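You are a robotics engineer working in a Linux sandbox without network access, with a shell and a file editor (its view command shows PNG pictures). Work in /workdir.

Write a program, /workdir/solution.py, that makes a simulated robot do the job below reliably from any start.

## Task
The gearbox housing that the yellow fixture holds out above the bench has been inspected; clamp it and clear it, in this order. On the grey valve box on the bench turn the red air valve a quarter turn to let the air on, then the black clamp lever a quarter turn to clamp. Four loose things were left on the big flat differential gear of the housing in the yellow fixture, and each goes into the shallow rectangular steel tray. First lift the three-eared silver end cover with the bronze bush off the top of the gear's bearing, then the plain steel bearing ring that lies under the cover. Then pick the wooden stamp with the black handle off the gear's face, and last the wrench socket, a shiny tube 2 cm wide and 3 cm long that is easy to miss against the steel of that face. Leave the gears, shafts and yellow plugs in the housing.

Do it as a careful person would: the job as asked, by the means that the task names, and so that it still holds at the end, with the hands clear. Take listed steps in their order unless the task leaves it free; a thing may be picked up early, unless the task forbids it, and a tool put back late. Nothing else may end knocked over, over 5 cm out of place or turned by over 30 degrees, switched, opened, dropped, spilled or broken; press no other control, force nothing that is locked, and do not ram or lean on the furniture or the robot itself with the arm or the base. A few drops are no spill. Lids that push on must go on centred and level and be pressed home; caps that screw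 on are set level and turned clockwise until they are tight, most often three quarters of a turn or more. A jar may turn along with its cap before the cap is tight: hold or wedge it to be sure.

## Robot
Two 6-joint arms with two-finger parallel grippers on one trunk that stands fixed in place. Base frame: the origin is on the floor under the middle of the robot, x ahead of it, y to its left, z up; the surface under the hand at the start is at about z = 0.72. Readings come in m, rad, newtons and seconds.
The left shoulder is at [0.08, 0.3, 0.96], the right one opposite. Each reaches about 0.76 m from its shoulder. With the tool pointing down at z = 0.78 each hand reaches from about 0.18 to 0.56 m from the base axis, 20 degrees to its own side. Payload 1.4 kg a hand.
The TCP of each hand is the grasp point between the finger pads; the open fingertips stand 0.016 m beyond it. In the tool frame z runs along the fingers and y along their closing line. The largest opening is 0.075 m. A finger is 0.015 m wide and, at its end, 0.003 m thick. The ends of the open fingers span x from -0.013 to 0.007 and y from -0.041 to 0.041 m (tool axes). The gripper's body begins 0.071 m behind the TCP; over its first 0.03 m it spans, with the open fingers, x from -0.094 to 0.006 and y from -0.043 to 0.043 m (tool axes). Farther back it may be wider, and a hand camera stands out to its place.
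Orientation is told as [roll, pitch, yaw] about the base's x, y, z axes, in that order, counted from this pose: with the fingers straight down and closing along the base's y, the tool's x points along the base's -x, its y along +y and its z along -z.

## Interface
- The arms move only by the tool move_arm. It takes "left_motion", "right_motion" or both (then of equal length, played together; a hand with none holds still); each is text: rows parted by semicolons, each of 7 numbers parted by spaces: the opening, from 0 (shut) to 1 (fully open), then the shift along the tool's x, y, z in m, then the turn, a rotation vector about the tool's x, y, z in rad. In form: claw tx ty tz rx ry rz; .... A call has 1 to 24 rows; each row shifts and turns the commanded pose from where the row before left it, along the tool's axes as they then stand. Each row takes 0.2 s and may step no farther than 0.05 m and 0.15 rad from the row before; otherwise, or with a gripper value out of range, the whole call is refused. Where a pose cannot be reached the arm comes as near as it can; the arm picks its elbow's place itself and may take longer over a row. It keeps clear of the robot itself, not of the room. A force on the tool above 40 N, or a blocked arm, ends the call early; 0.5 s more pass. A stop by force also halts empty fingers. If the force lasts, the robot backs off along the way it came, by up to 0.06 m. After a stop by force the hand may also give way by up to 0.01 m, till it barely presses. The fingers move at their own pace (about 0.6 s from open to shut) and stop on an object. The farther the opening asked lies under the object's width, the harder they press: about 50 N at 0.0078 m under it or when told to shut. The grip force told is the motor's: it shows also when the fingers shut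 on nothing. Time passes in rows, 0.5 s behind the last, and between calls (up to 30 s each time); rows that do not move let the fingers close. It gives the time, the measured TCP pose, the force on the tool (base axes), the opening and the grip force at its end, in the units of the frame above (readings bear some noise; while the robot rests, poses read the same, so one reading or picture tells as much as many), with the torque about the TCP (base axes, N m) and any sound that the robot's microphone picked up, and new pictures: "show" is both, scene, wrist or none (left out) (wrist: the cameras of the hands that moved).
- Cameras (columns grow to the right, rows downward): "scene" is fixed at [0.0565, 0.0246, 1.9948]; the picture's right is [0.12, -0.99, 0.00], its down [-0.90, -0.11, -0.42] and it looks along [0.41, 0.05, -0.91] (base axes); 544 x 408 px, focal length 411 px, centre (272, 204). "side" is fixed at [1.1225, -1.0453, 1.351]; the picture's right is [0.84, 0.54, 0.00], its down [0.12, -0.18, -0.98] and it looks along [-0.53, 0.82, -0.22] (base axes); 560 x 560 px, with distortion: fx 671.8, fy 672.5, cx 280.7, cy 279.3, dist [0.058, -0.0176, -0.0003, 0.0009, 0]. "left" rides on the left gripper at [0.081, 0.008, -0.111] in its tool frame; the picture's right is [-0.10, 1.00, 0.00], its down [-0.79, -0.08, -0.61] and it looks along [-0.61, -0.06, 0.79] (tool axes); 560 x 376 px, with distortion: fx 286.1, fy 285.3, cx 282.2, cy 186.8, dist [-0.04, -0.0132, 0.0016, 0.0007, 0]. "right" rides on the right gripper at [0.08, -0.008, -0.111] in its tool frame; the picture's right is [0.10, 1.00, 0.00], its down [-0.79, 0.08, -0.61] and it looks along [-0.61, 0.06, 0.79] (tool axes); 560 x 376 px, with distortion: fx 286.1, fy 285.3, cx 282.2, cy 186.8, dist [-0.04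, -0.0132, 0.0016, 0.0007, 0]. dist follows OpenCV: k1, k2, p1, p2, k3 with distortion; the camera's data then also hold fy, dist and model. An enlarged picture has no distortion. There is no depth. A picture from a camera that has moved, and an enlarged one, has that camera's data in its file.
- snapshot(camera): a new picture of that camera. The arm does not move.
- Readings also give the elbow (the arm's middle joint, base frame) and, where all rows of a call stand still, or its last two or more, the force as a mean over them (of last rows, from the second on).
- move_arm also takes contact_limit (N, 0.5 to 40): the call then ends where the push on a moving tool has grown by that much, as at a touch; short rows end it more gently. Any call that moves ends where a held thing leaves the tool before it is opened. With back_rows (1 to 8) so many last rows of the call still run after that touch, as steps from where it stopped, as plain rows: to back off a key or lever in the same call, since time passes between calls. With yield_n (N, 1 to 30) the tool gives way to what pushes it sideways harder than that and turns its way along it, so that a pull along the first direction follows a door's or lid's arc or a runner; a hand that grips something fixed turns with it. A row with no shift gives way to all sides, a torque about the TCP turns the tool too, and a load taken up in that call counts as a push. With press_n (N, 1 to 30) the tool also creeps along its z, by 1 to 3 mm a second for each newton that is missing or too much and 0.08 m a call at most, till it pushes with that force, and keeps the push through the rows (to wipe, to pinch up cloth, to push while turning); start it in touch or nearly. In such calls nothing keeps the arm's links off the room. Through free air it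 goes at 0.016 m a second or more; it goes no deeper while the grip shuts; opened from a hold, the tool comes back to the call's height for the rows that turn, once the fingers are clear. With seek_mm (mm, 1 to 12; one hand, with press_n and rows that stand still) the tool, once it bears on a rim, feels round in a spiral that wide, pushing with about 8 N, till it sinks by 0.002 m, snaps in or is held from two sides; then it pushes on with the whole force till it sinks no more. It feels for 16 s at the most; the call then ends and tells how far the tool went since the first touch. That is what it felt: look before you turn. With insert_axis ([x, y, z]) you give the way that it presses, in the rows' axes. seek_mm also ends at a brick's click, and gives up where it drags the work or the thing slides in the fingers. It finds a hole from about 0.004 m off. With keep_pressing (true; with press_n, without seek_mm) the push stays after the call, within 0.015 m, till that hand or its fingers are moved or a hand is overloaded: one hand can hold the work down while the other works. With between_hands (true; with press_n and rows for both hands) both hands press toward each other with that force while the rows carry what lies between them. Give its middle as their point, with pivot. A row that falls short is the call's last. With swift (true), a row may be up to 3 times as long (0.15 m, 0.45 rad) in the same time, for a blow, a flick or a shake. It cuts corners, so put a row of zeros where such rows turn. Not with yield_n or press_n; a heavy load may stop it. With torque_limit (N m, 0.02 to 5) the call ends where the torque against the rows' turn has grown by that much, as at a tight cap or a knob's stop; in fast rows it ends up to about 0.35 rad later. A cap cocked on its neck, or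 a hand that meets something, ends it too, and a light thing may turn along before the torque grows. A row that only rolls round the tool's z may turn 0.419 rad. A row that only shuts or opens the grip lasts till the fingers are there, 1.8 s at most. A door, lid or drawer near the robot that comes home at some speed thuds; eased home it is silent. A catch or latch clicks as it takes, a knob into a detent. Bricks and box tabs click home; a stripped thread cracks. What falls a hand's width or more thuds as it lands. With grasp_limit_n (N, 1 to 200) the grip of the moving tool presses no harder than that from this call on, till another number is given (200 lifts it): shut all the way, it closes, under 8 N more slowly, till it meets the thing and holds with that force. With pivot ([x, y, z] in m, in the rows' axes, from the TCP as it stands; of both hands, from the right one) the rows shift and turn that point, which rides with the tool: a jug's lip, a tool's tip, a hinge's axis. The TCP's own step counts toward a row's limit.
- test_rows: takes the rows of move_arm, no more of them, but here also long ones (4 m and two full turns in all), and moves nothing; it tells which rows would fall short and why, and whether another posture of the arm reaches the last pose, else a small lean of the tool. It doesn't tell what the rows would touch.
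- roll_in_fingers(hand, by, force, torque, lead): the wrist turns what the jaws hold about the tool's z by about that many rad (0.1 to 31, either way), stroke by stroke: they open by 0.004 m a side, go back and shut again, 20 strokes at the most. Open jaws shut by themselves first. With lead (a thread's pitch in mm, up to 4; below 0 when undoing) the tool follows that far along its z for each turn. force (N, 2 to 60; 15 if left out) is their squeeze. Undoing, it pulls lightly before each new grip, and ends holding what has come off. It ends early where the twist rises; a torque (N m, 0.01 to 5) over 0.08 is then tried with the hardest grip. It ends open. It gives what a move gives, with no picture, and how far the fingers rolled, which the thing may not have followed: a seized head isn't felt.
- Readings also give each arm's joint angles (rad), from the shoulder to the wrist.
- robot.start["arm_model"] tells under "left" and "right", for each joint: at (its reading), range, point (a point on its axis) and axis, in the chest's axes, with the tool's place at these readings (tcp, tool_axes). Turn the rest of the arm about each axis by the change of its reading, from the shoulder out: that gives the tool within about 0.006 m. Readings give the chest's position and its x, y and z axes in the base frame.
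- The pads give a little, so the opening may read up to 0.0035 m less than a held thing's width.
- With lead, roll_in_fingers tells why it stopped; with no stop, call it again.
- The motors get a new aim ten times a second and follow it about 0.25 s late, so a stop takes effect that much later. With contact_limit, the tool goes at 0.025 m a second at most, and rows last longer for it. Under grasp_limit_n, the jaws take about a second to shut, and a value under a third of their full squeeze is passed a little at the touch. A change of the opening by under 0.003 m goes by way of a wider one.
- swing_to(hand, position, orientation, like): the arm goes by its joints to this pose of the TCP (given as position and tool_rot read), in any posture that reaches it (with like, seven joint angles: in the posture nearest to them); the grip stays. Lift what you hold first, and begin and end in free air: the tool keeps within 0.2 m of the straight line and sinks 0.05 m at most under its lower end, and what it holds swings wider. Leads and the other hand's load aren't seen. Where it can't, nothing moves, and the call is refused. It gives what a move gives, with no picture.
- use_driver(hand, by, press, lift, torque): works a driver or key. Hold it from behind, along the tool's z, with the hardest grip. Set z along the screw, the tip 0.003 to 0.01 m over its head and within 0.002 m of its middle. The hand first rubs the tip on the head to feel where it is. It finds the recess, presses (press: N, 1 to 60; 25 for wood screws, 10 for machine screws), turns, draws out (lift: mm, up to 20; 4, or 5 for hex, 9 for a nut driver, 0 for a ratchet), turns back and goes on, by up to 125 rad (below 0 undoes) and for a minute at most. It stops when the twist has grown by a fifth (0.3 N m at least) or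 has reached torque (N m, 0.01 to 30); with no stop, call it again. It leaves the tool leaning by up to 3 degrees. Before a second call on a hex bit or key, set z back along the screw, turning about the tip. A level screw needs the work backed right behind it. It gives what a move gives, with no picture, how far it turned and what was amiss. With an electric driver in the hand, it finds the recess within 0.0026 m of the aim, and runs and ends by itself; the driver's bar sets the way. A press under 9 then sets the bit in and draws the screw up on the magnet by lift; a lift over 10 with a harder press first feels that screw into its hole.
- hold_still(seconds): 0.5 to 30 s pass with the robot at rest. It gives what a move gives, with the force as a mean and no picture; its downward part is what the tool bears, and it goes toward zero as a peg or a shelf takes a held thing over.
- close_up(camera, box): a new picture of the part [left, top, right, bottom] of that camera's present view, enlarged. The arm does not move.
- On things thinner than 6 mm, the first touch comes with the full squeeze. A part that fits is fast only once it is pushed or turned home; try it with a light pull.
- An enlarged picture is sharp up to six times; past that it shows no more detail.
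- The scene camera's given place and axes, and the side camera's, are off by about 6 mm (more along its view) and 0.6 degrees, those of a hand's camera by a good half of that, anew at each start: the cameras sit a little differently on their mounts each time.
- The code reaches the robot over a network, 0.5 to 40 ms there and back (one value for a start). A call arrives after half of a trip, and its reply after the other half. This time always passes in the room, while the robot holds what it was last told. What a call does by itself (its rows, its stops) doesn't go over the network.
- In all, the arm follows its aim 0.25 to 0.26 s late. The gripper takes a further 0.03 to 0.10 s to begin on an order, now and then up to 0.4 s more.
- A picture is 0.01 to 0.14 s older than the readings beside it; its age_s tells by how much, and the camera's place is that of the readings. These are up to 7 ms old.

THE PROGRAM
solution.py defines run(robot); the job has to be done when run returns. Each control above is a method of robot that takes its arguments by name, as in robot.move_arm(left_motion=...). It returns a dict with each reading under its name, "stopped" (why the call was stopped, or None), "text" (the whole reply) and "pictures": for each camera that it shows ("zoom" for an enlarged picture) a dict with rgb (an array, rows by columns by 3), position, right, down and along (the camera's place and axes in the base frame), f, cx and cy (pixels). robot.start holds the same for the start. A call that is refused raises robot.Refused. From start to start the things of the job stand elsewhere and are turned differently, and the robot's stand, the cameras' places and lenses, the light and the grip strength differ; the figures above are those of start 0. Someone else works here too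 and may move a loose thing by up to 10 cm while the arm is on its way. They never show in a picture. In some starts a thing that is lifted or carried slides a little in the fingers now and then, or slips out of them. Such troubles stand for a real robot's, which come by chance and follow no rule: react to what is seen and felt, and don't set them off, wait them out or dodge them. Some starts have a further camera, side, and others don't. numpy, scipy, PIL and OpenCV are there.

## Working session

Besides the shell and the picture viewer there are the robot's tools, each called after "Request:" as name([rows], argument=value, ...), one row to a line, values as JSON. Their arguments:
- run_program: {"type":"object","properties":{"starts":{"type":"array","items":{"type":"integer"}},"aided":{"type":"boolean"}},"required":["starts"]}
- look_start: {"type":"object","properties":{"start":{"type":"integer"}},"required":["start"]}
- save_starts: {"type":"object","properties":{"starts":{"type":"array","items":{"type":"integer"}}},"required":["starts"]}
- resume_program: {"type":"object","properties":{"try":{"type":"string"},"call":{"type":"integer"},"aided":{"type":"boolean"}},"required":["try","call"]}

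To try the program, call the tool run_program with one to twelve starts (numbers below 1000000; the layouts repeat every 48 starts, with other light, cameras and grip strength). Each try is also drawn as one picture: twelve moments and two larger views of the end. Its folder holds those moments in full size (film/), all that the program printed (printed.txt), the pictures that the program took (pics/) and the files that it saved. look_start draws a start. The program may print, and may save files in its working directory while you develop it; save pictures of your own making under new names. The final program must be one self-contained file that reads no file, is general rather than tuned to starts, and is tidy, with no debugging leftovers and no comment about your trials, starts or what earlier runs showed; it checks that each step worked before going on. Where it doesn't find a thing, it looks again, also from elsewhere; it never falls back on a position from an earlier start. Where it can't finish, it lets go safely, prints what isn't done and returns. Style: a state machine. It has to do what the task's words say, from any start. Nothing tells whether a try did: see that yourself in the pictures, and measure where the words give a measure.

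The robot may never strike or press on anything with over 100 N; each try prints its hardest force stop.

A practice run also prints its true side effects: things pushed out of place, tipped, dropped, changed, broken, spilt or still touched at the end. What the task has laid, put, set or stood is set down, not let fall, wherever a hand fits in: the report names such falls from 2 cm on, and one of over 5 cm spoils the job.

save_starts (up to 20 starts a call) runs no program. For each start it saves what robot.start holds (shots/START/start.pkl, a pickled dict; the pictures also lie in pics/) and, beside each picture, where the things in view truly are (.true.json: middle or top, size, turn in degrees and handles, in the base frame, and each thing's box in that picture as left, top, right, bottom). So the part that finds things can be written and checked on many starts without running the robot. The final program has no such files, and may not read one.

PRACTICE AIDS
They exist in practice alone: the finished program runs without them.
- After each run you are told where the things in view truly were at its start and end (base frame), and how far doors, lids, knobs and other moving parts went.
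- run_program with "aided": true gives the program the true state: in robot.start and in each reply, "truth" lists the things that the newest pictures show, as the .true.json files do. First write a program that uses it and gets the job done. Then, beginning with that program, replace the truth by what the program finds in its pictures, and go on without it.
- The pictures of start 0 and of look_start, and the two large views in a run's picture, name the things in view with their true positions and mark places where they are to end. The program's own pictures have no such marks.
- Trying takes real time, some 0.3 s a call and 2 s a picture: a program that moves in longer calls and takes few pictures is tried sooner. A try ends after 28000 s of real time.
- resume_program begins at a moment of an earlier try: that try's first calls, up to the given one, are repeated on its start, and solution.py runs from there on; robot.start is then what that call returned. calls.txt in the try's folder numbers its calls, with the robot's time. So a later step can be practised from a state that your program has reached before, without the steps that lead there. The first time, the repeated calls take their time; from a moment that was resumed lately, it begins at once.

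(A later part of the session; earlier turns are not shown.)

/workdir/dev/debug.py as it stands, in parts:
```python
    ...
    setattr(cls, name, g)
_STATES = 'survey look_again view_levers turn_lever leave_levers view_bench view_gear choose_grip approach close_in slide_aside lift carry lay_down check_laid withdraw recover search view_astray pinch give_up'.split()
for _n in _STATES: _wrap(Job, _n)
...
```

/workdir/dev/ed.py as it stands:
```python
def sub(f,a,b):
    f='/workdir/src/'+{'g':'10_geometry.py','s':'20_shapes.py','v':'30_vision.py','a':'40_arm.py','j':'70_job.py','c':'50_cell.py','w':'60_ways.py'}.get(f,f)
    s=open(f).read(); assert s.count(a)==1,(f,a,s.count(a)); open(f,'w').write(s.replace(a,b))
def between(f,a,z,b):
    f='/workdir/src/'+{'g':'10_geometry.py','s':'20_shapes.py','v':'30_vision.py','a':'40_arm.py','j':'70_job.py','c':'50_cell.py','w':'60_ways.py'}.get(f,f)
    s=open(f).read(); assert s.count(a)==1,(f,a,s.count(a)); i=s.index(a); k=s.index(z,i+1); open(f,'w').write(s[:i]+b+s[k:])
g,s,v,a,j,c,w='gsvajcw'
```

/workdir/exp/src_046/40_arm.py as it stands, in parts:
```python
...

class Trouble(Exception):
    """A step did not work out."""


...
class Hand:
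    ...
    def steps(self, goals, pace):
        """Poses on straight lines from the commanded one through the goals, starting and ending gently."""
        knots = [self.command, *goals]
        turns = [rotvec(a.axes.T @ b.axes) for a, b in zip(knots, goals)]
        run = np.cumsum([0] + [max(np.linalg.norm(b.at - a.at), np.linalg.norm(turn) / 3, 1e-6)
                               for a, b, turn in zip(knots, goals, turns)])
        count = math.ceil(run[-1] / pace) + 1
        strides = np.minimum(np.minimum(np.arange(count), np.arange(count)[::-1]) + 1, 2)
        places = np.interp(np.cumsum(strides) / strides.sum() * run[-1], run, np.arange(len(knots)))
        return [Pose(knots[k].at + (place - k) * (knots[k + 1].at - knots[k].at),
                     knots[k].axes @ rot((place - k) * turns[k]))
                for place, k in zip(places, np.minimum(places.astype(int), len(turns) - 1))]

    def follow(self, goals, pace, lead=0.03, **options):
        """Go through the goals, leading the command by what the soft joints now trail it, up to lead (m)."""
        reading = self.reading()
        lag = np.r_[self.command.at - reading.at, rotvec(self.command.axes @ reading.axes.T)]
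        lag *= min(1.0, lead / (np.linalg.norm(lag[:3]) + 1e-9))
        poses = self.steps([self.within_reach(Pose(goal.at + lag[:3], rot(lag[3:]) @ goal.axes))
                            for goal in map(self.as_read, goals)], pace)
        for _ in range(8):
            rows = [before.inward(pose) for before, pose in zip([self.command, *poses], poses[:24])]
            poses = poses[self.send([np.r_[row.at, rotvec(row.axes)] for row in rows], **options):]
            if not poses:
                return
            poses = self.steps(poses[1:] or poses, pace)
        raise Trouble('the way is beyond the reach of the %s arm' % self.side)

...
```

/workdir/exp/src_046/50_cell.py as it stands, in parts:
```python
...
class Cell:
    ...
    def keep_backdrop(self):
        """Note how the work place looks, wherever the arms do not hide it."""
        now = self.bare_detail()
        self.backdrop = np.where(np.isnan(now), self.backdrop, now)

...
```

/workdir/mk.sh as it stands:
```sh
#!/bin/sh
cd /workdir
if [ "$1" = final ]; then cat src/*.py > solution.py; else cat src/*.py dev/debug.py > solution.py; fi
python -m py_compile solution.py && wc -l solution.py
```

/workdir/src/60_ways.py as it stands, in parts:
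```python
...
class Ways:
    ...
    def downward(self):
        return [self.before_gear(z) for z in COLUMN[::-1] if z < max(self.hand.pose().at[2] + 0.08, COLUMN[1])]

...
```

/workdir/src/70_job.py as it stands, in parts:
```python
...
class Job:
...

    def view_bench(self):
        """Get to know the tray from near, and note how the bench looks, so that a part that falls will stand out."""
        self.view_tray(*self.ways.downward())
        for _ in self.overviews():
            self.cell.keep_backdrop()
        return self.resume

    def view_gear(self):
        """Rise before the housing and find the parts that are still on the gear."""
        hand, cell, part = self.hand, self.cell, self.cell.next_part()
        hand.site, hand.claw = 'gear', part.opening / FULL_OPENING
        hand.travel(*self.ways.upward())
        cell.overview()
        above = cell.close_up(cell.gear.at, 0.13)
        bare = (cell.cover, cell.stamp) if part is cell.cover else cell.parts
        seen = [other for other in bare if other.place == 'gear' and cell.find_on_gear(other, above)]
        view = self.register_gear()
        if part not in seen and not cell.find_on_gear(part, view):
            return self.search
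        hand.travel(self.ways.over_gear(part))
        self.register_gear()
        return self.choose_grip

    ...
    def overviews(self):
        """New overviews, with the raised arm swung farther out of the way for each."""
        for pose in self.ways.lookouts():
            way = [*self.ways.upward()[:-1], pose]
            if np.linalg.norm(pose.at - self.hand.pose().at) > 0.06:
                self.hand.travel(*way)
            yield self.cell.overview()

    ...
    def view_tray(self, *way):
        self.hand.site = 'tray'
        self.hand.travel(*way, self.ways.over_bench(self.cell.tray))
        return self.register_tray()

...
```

Request:
run_program(starts=[26,10,52,259,37,32], aided=true)

```text
start 26: the program ran to its end; ended at 419 s after 233 calls; force stops 0; side effects: none; picture: runs/047_start26/film.png
truly, at the start (base frame, m): red air valve middle [0.58, -0.146, 0.794], turned to 0.0 degrees (shut 0.0, open 90.0); black clamp lever middle [0.596, -0.255, 0.794], turned to 90.0 degrees (shut 0.0, open 90.0); bearing end cover middle [0.63, 0.246, 1.227], turned -90.0 degrees; steel drip tray middle [0.352, -0.095, 0.732], turned -121.0 degrees; bearing outer ring middle [0.627, 0.249, 1.209], turned -90.0 degrees; inspection stamp middle [0.558, 0.208, 1.195], turned -59.0 degrees; socket middle [0.565, 0.29, 1.175], turned -90.0 degrees; taper roller bearing middle [0.56, 0.31, 0.735], turned -90.0 degrees; taper roller bearing middle [0.56, 0.23, 0.735], turned -60.0 degrees; taper roller bearing middle [0.56, 0.15, 0.735], turned -30.0 degrees; blue parts tray middle [0.61, 0.19, 0.729], turned -90.0 degrees; plugs drawer middle [0.386, -0.07, 0.597], slid to 0.0 (shut 0.0, open 0.36); taper roller bearing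 middle [0.56, 0.07, 0.735], turned 0.0 degrees; bolts drawer middle [0.386, -0.57, 0.597], slid to 0.0 (shut 0.0, open 0.36); differential gear middle [0.627, 0.249, 1.111], turned -39.0 degrees; gauge plunger middle [0.64, -0.63, 0.801], slid to -0.0 (shut 0.0, open 0.037)
truly, at the end (base frame, m): red air valve middle [0.596, -0.13, 0.794], turned to 90.0 degrees (shut 0.0, open 90.0); black clamp lever middle [0.58, -0.271, 0.794], turned to -0.0 degrees (shut 0.0, open 90.0); bearing end cover middle [0.382, -0.14, 0.734], turned -139.0 degrees; steel drip tray middle [0.352, -0.095, 0.732], turned -121.0 degrees; bearing outer ring middle [0.332, -0.052, 0.732], turned -122.0 degrees; inspection stamp middle [0.285, -0.096, 0.758], turned -133.0 degrees; socket middle [0.4, -0.068, 0.738], turned -145.0 degrees; differential gear middle [0.627, 0.249, 1.111], turned -39.0 degrees; taper roller bearing middle [0.56, 0.23, 0.735], turned -60.0 degrees; taper roller bearing middle [0.56, 0.31, 0.735], turned -90.0 degrees; taper roller bearing middle [0.56, 0.15, 0.735], turned -30.0 degrees; short-pinion output shaft middle [0.682, 0.135, 1.082], turned -22.0 degrees; blue parts tray middle [0.61, 0.19, 0.729], turned -90.0 degrees; taper roller bearing middle [0.56, 0.07, 0.735], turned 0.0 degrees; gearbox housing middle [0.706, 0.218, 1.061], turned -39.0 degrees; wide-gear output shaft middle [0.758, 0.261, 1.079], turned -5.0 degrees
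truly, parts that move: red air valve turns from 0 (shut) to 90 (open) degrees: 0 at the start, 0 to 90 on the way, 90 at the end; black clamp lever turns from 0 (shut) to 90 (open) degrees: 90 at the start, -0 to 90 on the way, -0 at the end; plugs drawer slides from 0 (shut) to 360 (open) mm: 0 at the start, 0 to 0 on the way, 0 at the end; bolts drawer slides from 0 (shut) to 360 (open) mm: 0 at the start, 0 to 0 on the way, 0 at the end; gauge plunger slides from 0 (shut) to 37 (open) mm: -0 at the start, -0 to -0 on the way, -0 at the end; bronze bush slides from 0 (shut) to 11 (open) mm: 0 at the start, 0 to 0 on the way, 0 at the end; yellow clamp jaw slides from -3 (shut) to 40 (open) mm: 0.7 at the start, 0.7 to 0.7 on the way, 0.7 at the end; gauge lifting lever turns from 0 (shut) to 60 (open) degrees: -0 at the start, -0 to -0 on the way, -0 at the end
All done.
[418.8] END real 592

start 10: the program ran to its end; ended at 407 s after 226 calls; force stops 0; side effects: none; picture: runs/047_start10/film.png
truly, at the start (base frame, m): red air valve middle [0.58, -0.146, 0.794], turned to 0.0 degrees (shut 0.0, open 90.0); black clamp lever middle [0.596, -0.255, 0.794], turned to 90.0 degrees (shut 0.0, open 90.0); bearing end cover middle [0.63, 0.246, 1.227], turned -90.0 degrees; steel drip tray middle [0.394, -0.217, 0.732], turned 16.0 degrees; bearing outer ring middle [0.627, 0.249, 1.209], turned -90.0 degrees; inspection stamp middle [0.558, 0.208, 1.195], turned -59.0 degrees; socket middle [0.565, 0.29, 1.175], turned -90.0 degrees; taper roller bearing middle [0.56, 0.31, 0.735], turned -90.0 degrees; taper roller bearing middle [0.56, 0.23, 0.735], turned -60.0 degrees; taper roller bearing middle [0.56, 0.15, 0.735], turned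 -30.0 degrees; blue parts tray middle [0.61, 0.19, 0.729], turned -90.0 degrees; plugs drawer middle [0.386, -0.07, 0.597], slid to 0.0 (shut 0.0, open 0.36); taper roller bearing middle [0.56, 0.07, 0.735], turned 0.0 degrees; bolts drawer middle [0.386, -0.57, 0.597], slid to 0.0 (shut 0.0, open 0.36); differential gear middle [0.627, 0.249, 1.111], turned -39.0 degrees; gauge plunger middle [0.64, -0.63, 0.801], slid to -0.0 (shut 0.0, open 0.037)
truly, at the end (base frame, m): red air valve middle [0.596, -0.13, 0.794], turned to 90.0 degrees (shut 0.0, open 90.0); black clamp lever middle [0.58, -0.271, 0.794], turned to -0.0 degrees (shut 0.0, open 90.0); bearing end cover middle [0.423, -0.261, 0.734], turned -144.0 degrees; steel drip tray middle [0.394, -0.217, 0.732], turned 16.0 degrees; bearing outer ring middle [0.359, -0.173, 0.732], turned -128.0 degrees; inspection stamp middle [0.417, -0.14, 0.758], turned -104.0 degrees; socket middle [0.345, -0.242, 0.738], turned -87.0 degrees; differential gear middle [0.627, 0.249, 1.111], turned -39.0 degrees; taper roller bearing middle [0.56, 0.31, 0.735], turned -90.0 degrees; taper roller bearing middle [0.56, 0.23, 0.735], turned -60.0 degrees; taper roller bearing middle [0.56, 0.15, 0.735], turned -30.0 degrees; short-pinion output shaft middle [0.682, 0.135, 1.082], turned -22.0 degrees; blue parts tray middle [0.61, 0.19, 0.729], turned -90.0 degrees; taper roller bearing middle [0.56, 0.07, 0.735], turned 0.0 degrees; bronze bush middle [0.423, -0.261, 0.745], slid to 0.0 (shut 0.0, open 0.011); gearbox housing middle [0.706, 0.218, 1.061], turned -39.0 degrees
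truly, parts that move: red air valve turns from 0 (shut) to 90 (open) degrees: 0 at the start, 0 to 90 on the way, 90 at the end; black clamp lever turns from 0 (shut) to 90 (open) degrees: 90 at the start, -0 to 90 on the way, -0 at the end; plugs drawer slides from 0 (shut) to 360 (open) mm: 0 at the start, 0 to 0 on the way, 0 at the end; bolts drawer slides from 0 (shut) to 360 (open) mm: 0 at the start, 0 to 0 on the way, 0 at the end; gauge plunger slides from 0 (shut) to 37 (open) mm: -0 at the start, -0 to -0 on the way, -0 at the end; gauge lifting lever turns from 0 (shut) to 60 (open) degrees: -0 at the start, -0 to -0 on the way, -0 at the end; bronze bush slides from 0 (shut) to 11 (open) mm: 0 at the start, 0 to 0 on the way, 0 at the end; yellow clamp jaw slides from -3 (shut) to 40 (open) mm: 0.7 at the start, 0.7 to 0.7 on the way, 0.7 at the end
All done.
[406.6] END real 561

start 52: the program ran to its end; ended at 458 s after 263 calls; force stops 0; side effects: none; picture: runs/047_start52/film.png
truly, at the start (base frame, m): red air valve middle [0.63, -0.096, 0.794], turned to 0.0 degrees (shut 0.0, open 90.0); black clamp lever middle [0.646, -0.205, 0.794], turned to 90.0 degrees (shut 0.0, open 90.0); bearing end cover middle [0.68, 0.296, 1.227], turned -90.0 degrees; steel drip tray middle [0.426, -0.122, 0.732], turned -46.0 degrees; bearing outer ring middle [0.677, 0.299, 1.209], turned -90.0 degrees; inspection stamp middle [0.608, 0.258, 1.195], turned -59.0 degrees; socket middle [0.615, 0.34, 1.175], turned -90.0 degrees; taper roller bearing middle [0.61, 0.28, 0.735], turned -60.0 degrees; taper roller bearing middle [0.61, 0.36, 0.735], turned -90.0 degrees; taper roller bearing middle [0.61, 0.2, 0.735], turned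 -30.0 degrees; blue parts tray middle [0.66, 0.24, 0.729], turned -90.0 degrees; taper roller bearing middle [0.61, 0.12, 0.735], turned 0.0 degrees; differential gear middle [0.677, 0.299, 1.111], turned -39.0 degrees; bolts drawer middle [0.436, -0.52, 0.597], slid to 0.0 (shut 0.0, open 0.36); gauge power key middle [0.678, -0.58, 0.855], slid to -0.0 (shut 0.0, open 0.002); short-pinion output shaft middle [0.732, 0.185, 1.082], turned -22.0 degrees
truly, at the end (base frame, m): red air valve middle [0.646, -0.08, 0.794], turned to 90.0 degrees (shut 0.0, open 90.0); black clamp lever middle [0.63, -0.221, 0.794], turned to -0.0 degrees (shut 0.0, open 90.0); bearing end cover middle [0.416, -0.173, 0.734], turned -153.0 degrees; steel drip tray middle [0.426, -0.122, 0.732], turned -46.0 degrees; bearing outer ring middle [0.438, -0.082, 0.732], turned -122.0 degrees; inspection stamp middle [0.49, -0.097, 0.758], turned -76.0 degrees; socket middle [0.341, -0.132, 0.738], turned -107.0 degrees; differential gear middle [0.677, 0.299, 1.111], turned -39.0 degrees; taper roller bearing middle [0.61, 0.28, 0.735], turned -60.0 degrees; taper roller bearing middle [0.61, 0.36, 0.735], turned -90.0 degrees; taper roller bearing middle [0.61, 0.2, 0.735], turned -30.0 degrees; short-pinion output shaft middle [0.732, 0.185, 1.082], turned -22.0 degrees; blue parts tray middle [0.66, 0.24, 0.729], turned -90.0 degrees; taper roller bearing middle [0.61, 0.12, 0.735], turned 0.0 degrees; gearbox housing middle [0.756, 0.268, 1.061], turned -39.0 degrees; wide-gear output shaft middle [0.808, 0.311, 1.079], turned -5.0 degrees
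truly, parts that move: red air valve turns from 0 (shut) to 90 (open) degrees: 0 at the start, 0 to 90 on the way, 90 at the end; black clamp lever turns from 0 (shut) to 90 (open) degrees: 90 at the start, 0 to 90 on the way, -0 at the end; bolts drawer slides from 0 (shut) to 360 (open) mm: 0 at the start, 0 to 0 on the way, 0 at the end; gauge power key slides from 0 (shut) to 2 (open) mm: -0 at the start, -0 to -0 on the way, -0 at the end; plugs drawer slides from 0 (shut) to 360 (open) mm: 0 at the start, 0 to 0 on the way, 0 at the end; gauge plunger slides from 0 (shut) to 37 (open) mm: -0 at the start, -0 to -0 on the way, -0 at the end; gauge lifting lever turns from 0 (shut) to 60 (open) degrees: -0 at the start, -0 to -0 on the way, -0 at the end; bronze bush slides from 0 (shut) to 11 (open) mm: 0 at the start, 0 to 0 on the way, 0 at the end
All done.
[457.6] END real 650

start 259: the program ran to its end; ended at 446 s after 248 calls; force stops 0; side effects: none; picture: runs/047_start259/film.png
truly, at the start (base frame, m): red air valve middle [0.343, -0.548, 0.794], turned to 0.0 degrees (shut 0.0, open 90.0); black clamp lever middle [0.276, -0.637, 0.794], turned to 90.0 degrees (shut 0.0, open 90.0); bearing end cover middle [0.655, -0.307, 1.227], turned -135.0 degrees; steel drip tray middle [0.247, -0.301, 0.732], turned -41.0 degrees; bearing outer ring middle [0.654, -0.303, 1.209], turned -135.0 degrees; inspection stamp middle [0.577, -0.282, 1.195], turned -104.0 degrees; socket middle [0.64, -0.23, 1.175], turned -135.0 degrees; gauge plunger middle [0.042, -0.933, 0.801], slid to -0.0 (shut 0.0, open 0.037); taper roller bearing middle [0.481, -0.382, 0.735], turned -45.0 degrees; gauge lifting lever middle [0.015, -0.968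, 0.858], turned to -0.0 degrees (shut 0.0, open 60.0); short-pinion output shaft middle [0.59, 0.365, 1.314], turned -95.0 degrees; gearbox housing middle [0.676, 0.366, 1.294], turned -112.0 degrees; bolts drawer middle [-0.095, -0.711, 0.597], slid to 0.0 (shut 0.0, open 0.36); input shaft middle [0.656, 0.277, 1.357], turned -61.0 degrees
truly, at the end (base frame, m): red air valve middle [0.365, -0.548, 0.794], turned to 90.0 degrees (shut 0.0, open 90.0); black clamp lever middle [0.254, -0.637, 0.794], turned to -0.0 degrees (shut 0.0, open 90.0); bearing end cover middle [0.256, -0.328, 0.734], turned 147.0 degrees; steel drip tray middle [0.248, -0.3, 0.732], turned -41.0 degrees; bearing outer ring middle [0.264, -0.224, 0.732], turned -62.0 degrees; inspection stamp middle [0.337, -0.282, 0.758], turned -34.0 degrees; socket middle [0.287, -0.263, 0.738], turned -94.0 degrees; short-pinion output shaft middle [0.613, -0.422, 1.082], turned -67.0 degrees; taper roller bearing middle [0.481, -0.382, 0.735], turned -45.0 degrees; bronze bush middle [0.256, -0.328, 0.745], slid to 0.0 (shut 0.0, open 0.011); taper roller bearing middle [0.537, -0.325, 0.735], turned -75.0 degrees; differential gear middle [0.654, -0.303, 1.111], turned -84.0 degrees; gearbox housing middle [0.689, -0.381, 1.061], turned -84.0 degrees; taper roller bearing middle [0.594, -0.269, 0.735], turned -105.0 degrees; blue parts tray middle [0.601, -0.332, 0.729], turned -135.0 degrees; yellow dust plug middle [0.598, -0.523, 1.151], turned -111.0 degrees
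truly, parts that move: red air valve turns from 0 (shut) to 90 (open) degrees: 0 at the start, 0 to 90 on the way, 90 at the end; black clamp lever turns from 0 (shut) to 90 (open) degrees: 90 at the start, -0 to 90 on the way, -0 at the end; gauge plunger slides from 0 (shut) to 37 (open) mm: -0 at the start, -0 to -0 on the way, -0 at the end; gauge lifting lever turns from 0 (shut) to 60 (open) degrees: -0 at the start, -0 to -0 on the way, -0 at the end; bolts drawer slides from 0 (shut) to 360 (open) mm: 0 at the start, 0 to 0 on the way, 0 at the end; plugs drawer slides from 0 (shut) to 360 (open) mm: 0 at the start, 0 to 0 on the way, 0 at the end; bronze bush slides from 0 (shut) to 11 (open) mm: 0 at the start, 0 to 0 on the way, 0 at the end; yellow clamp jaw slides from -3 (shut) to 40 (open) mm: 0.7 at the start, 0.7 to 0.7 on the way, 0.7 at the end
All done.
[445.9] END real 625

start 37: the program ran to its end; ended at 427 s after 229 calls; force stops 0; side effects: none; picture: runs/047_start37/film.png
truly, at the start (base frame, m): red air valve middle [0.53, -0.146, 0.794], turned to 0.0 degrees (shut 0.0, open 90.0); black clamp lever middle [0.546, -0.255, 0.794], turned to 90.0 degrees (shut 0.0, open 90.0); bearing end cover middle [0.58, 0.246, 1.227], turned -90.0 degrees; steel drip tray middle [0.305, -0.003, 0.732], turned -72.0 degrees; bearing outer ring middle [0.577, 0.249, 1.209], turned -90.0 degrees; inspection stamp middle [0.508, 0.208, 1.195], turned -59.0 degrees; socket middle [0.515, 0.29, 1.175], turned -90.0 degrees; taper roller bearing middle [0.51, 0.31, 0.735], turned -90.0 degrees; taper roller bearing middle [0.51, 0.23, 0.735], turned -60.0 degrees; taper roller bearing middle [0.51, 0.15, 0.735], turned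 -30.0 degrees; blue parts tray middle [0.56, 0.19, 0.729], turned -90.0 degrees; taper roller bearing middle [0.51, 0.07, 0.735], turned 0.0 degrees; differential gear middle [0.577, 0.249, 1.111], turned -39.0 degrees; plugs drawer middle [0.336, -0.07, 0.597], slid to 0.0 (shut 0.0, open 0.36); gauge plunger middle [0.59, -0.63, 0.801], slid to -0.0 (shut 0.0, open 0.037); bolts drawer middle [0.336, -0.57, 0.597], slid to 0.0 (shut 0.0, open 0.36)
truly, at the end (base frame, m): red air valve middle [0.546, -0.13, 0.794], turned to 90.0 degrees (shut 0.0, open 90.0); black clamp lever middle [0.53, -0.271, 0.794], turned to -0.0 degrees (shut 0.0, open 90.0); bearing end cover middle [0.345, -0.014, 0.734], turned -137.0 degrees; steel drip tray middle [0.305, -0.003, 0.732], turned -72.0 degrees; bearing outer ring middle [0.248, 0.015, 0.732], turned 143.0 degrees; inspection stamp middle [0.263, -0.054, 0.758], turned -161.0 degrees; socket middle [0.339, 0.071, 0.738], turned -113.0 degrees; differential gear middle [0.577, 0.249, 1.111], turned -39.0 degrees; taper roller bearing middle [0.51, 0.23, 0.735], turned -60.0 degrees; taper roller bearing middle [0.51, 0.15, 0.735], turned -30.0 degrees; short-pinion output shaft middle [0.632, 0.135, 1.082], turned -22.0 degrees; blue parts tray middle [0.56, 0.19, 0.729], turned -90.0 degrees; bronze bush middle [0.345, -0.014, 0.745], slid to 0.0 (shut 0.0, open 0.011); gauge lifting lever middle [0.595, -0.674, 0.858], turned to -0.0 degrees (shut 0.0, open 60.0); taper roller bearing middle [0.51, 0.07, 0.735], turned 0.0 degrees; gauge plunger middle [0.59, -0.63, 0.801], slid to -0.0 (shut 0.0, open 0.037)
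truly, parts that move: red air valve turns from 0 (shut) to 90 (open) degrees: 0 at the start, 0 to 90 on the way, 90 at the end; black clamp lever turns from 0 (shut) to 90 (open) degrees: 90 at the start, -0 to 90 on the way, -0 at the end; plugs drawer slides from 0 (shut) to 360 (open) mm: 0 at the start, 0 to 0 on the way, 0 at the end; gauge plunger slides from 0 (shut) to 37 (open) mm: -0 at the start, -0 to -0 on the way, -0 at the end; bolts drawer slides from 0 (shut) to 360 (open) mm: 0 at the start, 0 to 0 on the way, 0 at the end; bronze bush slides from 0 (shut) to 11 (open) mm: 0 at the start, 0 to 0 on the way, 0 at the end; yellow clamp jaw slides from -3 (shut) to 40 (open) mm: 0.7 at the start, 0.7 to 0.7 on the way, 0.7 at the end; gauge power key slides from 0 (shut) to 2 (open) mm: -0 at the start, -0 to -0 on the way, -0 at the end
All done.
[426.9] END real 603

start 32: the program ran to its end; ended at 432 s after 236 calls; force stops 0; side effects: none; picture: runs/047_start32/film.png
truly, at the start (base frame, m): red air valve middle [0.58, -0.146, 0.794], turned to 0.0 degrees (shut 0.0, open 90.0); black clamp lever middle [0.596, -0.255, 0.794], turned to 90.0 degrees (shut 0.0, open 90.0); bearing end cover middle [0.63, 0.246, 1.227], turned -90.0 degrees; steel drip tray middle [0.34, -0.202, 0.732], turned 163.0 degrees; bearing outer ring middle [0.627, 0.249, 1.209], turned -90.0 degrees; inspection stamp middle [0.558, 0.208, 1.195], turned -59.0 degrees; socket middle [0.565, 0.29, 1.175], turned -90.0 degrees; taper roller bearing middle [0.56, 0.31, 0.735], turned -90.0 degrees; taper roller bearing middle [0.56, 0.23, 0.735], turned -60.0 degrees; taper roller bearing middle [0.56, 0.15, 0.735], turned -30.0 degrees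; blue parts tray middle [0.61, 0.19, 0.729], turned -90.0 degrees; plugs drawer middle [0.386, -0.07, 0.597], slid to 0.0 (shut 0.0, open 0.36); taper roller bearing middle [0.56, 0.07, 0.735], turned 0.0 degrees; bolts drawer middle [0.386, -0.57, 0.597], slid to 0.0 (shut 0.0, open 0.36); differential gear middle [0.627, 0.249, 1.111], turned -39.0 degrees; gauge plunger middle [0.64, -0.63, 0.801], slid to -0.0 (shut 0.0, open 0.037)
truly, at the end (base frame, m): red air valve middle [0.596, -0.13, 0.794], turned to 90.0 degrees (shut 0.0, open 90.0); black clamp lever middle [0.58, -0.271, 0.794], turned to -0.0 degrees (shut 0.0, open 90.0); bearing end cover middle [0.346, -0.247, 0.734], turned -149.0 degrees; steel drip tray middle [0.34, -0.202, 0.732], turned 163.0 degrees; bearing outer ring middle [0.328, -0.162, 0.732], turned -105.0 degrees; inspection stamp middle [0.392, -0.154, 0.758], turned -110.0 degrees; socket middle [0.274, -0.254, 0.738], turned -170.0 degrees; differential gear middle [0.627, 0.249, 1.111], turned -39.0 degrees; taper roller bearing middle [0.56, 0.23, 0.735], turned -60.0 degrees; taper roller bearing middle [0.56, 0.15, 0.735], turned -30.0 degrees; short-pinion output shaft middle [0.682, 0.135, 1.082], turned -22.0 degrees; bronze bush middle [0.346, -0.247, 0.745], slid to 0.0 (shut 0.0, open 0.011); blue parts tray middle [0.61, 0.19, 0.729], turned -90.0 degrees; taper roller bearing middle [0.56, 0.07, 0.735], turned 0.0 degrees; bolts drawer middle [0.386, -0.57, 0.597], slid to 0.0 (shut 0.0, open 0.36); gearbox housing middle [0.706, 0.218, 1.061], turned -39.0 degrees
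truly, parts that move: red air valve turns from 0 (shut) to 90 (open) degrees: 0 at the start, 0 to 90 on the way, 90 at the end; black clamp lever turns from 0 (shut) to 90 (open) degrees: 90 at the start, -0 to 90 on the way, -0 at the end; plugs drawer slides from 0 (shut) to 360 (open) mm: 0 at the start, 0 to 0 on the way, 0 at the end; bolts drawer slides from 0 (shut) to 360 (open) mm: 0 at the start, 0 to 0 on the way, 0 at the end; gauge plunger slides from 0 (shut) to 37 (open) mm: -0 at the start, -0 to -0 on the way, -0 at the end; bronze bush slides from 0 (shut) to 11 (open) mm: 0 at the start, 0 to 0 on the way, 0 at the end; yellow clamp jaw slides from -3 (shut) to 40 (open) mm: 0.7 at the start, 0.7 to 0.7 on the way, 0.7 at the end; gauge power key slides from 0 (shut) to 2 (open) mm: -0 at the start, -0 to -0 on the way, -0 at the end
All done.
[431.9] END real 601
```

```bash
cd /workdir/dev; export PYTHONPATH=.:$PYTHONPATH; python - <<'EOF'
from ed import *
sub(a,"""        count = math.ceil(run[-1] / pace) + 1
        strides = np.minimum(np.minimum(np.arange(count), np.arange(count)[::-1]) + 1, 2)
""","""        count = math.ceil(run[-1] / pace * MOST_ROWS / (MOST_ROWS - 1)) + 1
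        strides = np.where(np.arange(1, count + 1) % MOST_ROWS < 2, 1, 2)
        strides[-1] = 1
""")
sub(a,"starting and ending gently.","gently at both ends of each call.")
sub(a,"poses[:24])]","poses[:MOST_ROWS])]")
sub(a,"""class Trouble(Exception):""","""MOST_ROWS = 24  # of one call


class Trouble(Exception):""")
between(j,"    def view_bench(self):","    def view_gear(self):",'''    def view_bench(self):
        """Note how the bench looks, so that a part that falls on it will stand out."""
        for _ in self.overviews():
            self.cell.keep_backdrop()
        return self.meet_tray

    def meet_tray(self):
        """Learn the hand's error at the tray while nothing in the fingers blocks its view."""
        self.view_tray(*self.ways.downward())
        return self.resume

''')
sub('../dev/debug.py',"view_bench view_gear","view_bench meet_tray view_gear")
EOF
python - <<'EOF'
import numpy as np, math
for run in (0.001,0.02,0.05,0.44,0.46,0.47,0.48,0.5,0.95,1.2):
    count = math.ceil(run / 0.02 * 24 / 23) + 1
    s = np.where(np.arange(1, count + 1) % 24 < 2, 1, 2); s[-1]=1
    print(run,count,'%.4f'%(run*s.max()/s.sum()),''.join(map(str,s)))
EOF
cd ..; ./mk.sh; awk 'length>120' src/*.py
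```

```text
0.001 2 0.0005 11
0.02 3 0.0100 121
0.05 4 0.0167 1221
0.44 24 0.0191 122222222222222222222221
0.46 25 0.0196 1222222222222222222222211
0.47 26 0.0196 12222222222222222222222111
0.48 27 0.0192 122222222222222222222221121
0.5 28 0.0192 1222222222222222222222211221
0.95 51 0.0198 122222222222222222222221122222222222222222222221121
1.2 64 0.0197 1222222222222222222222211222222222222222222222211222222222222221
1760 solution.py
```

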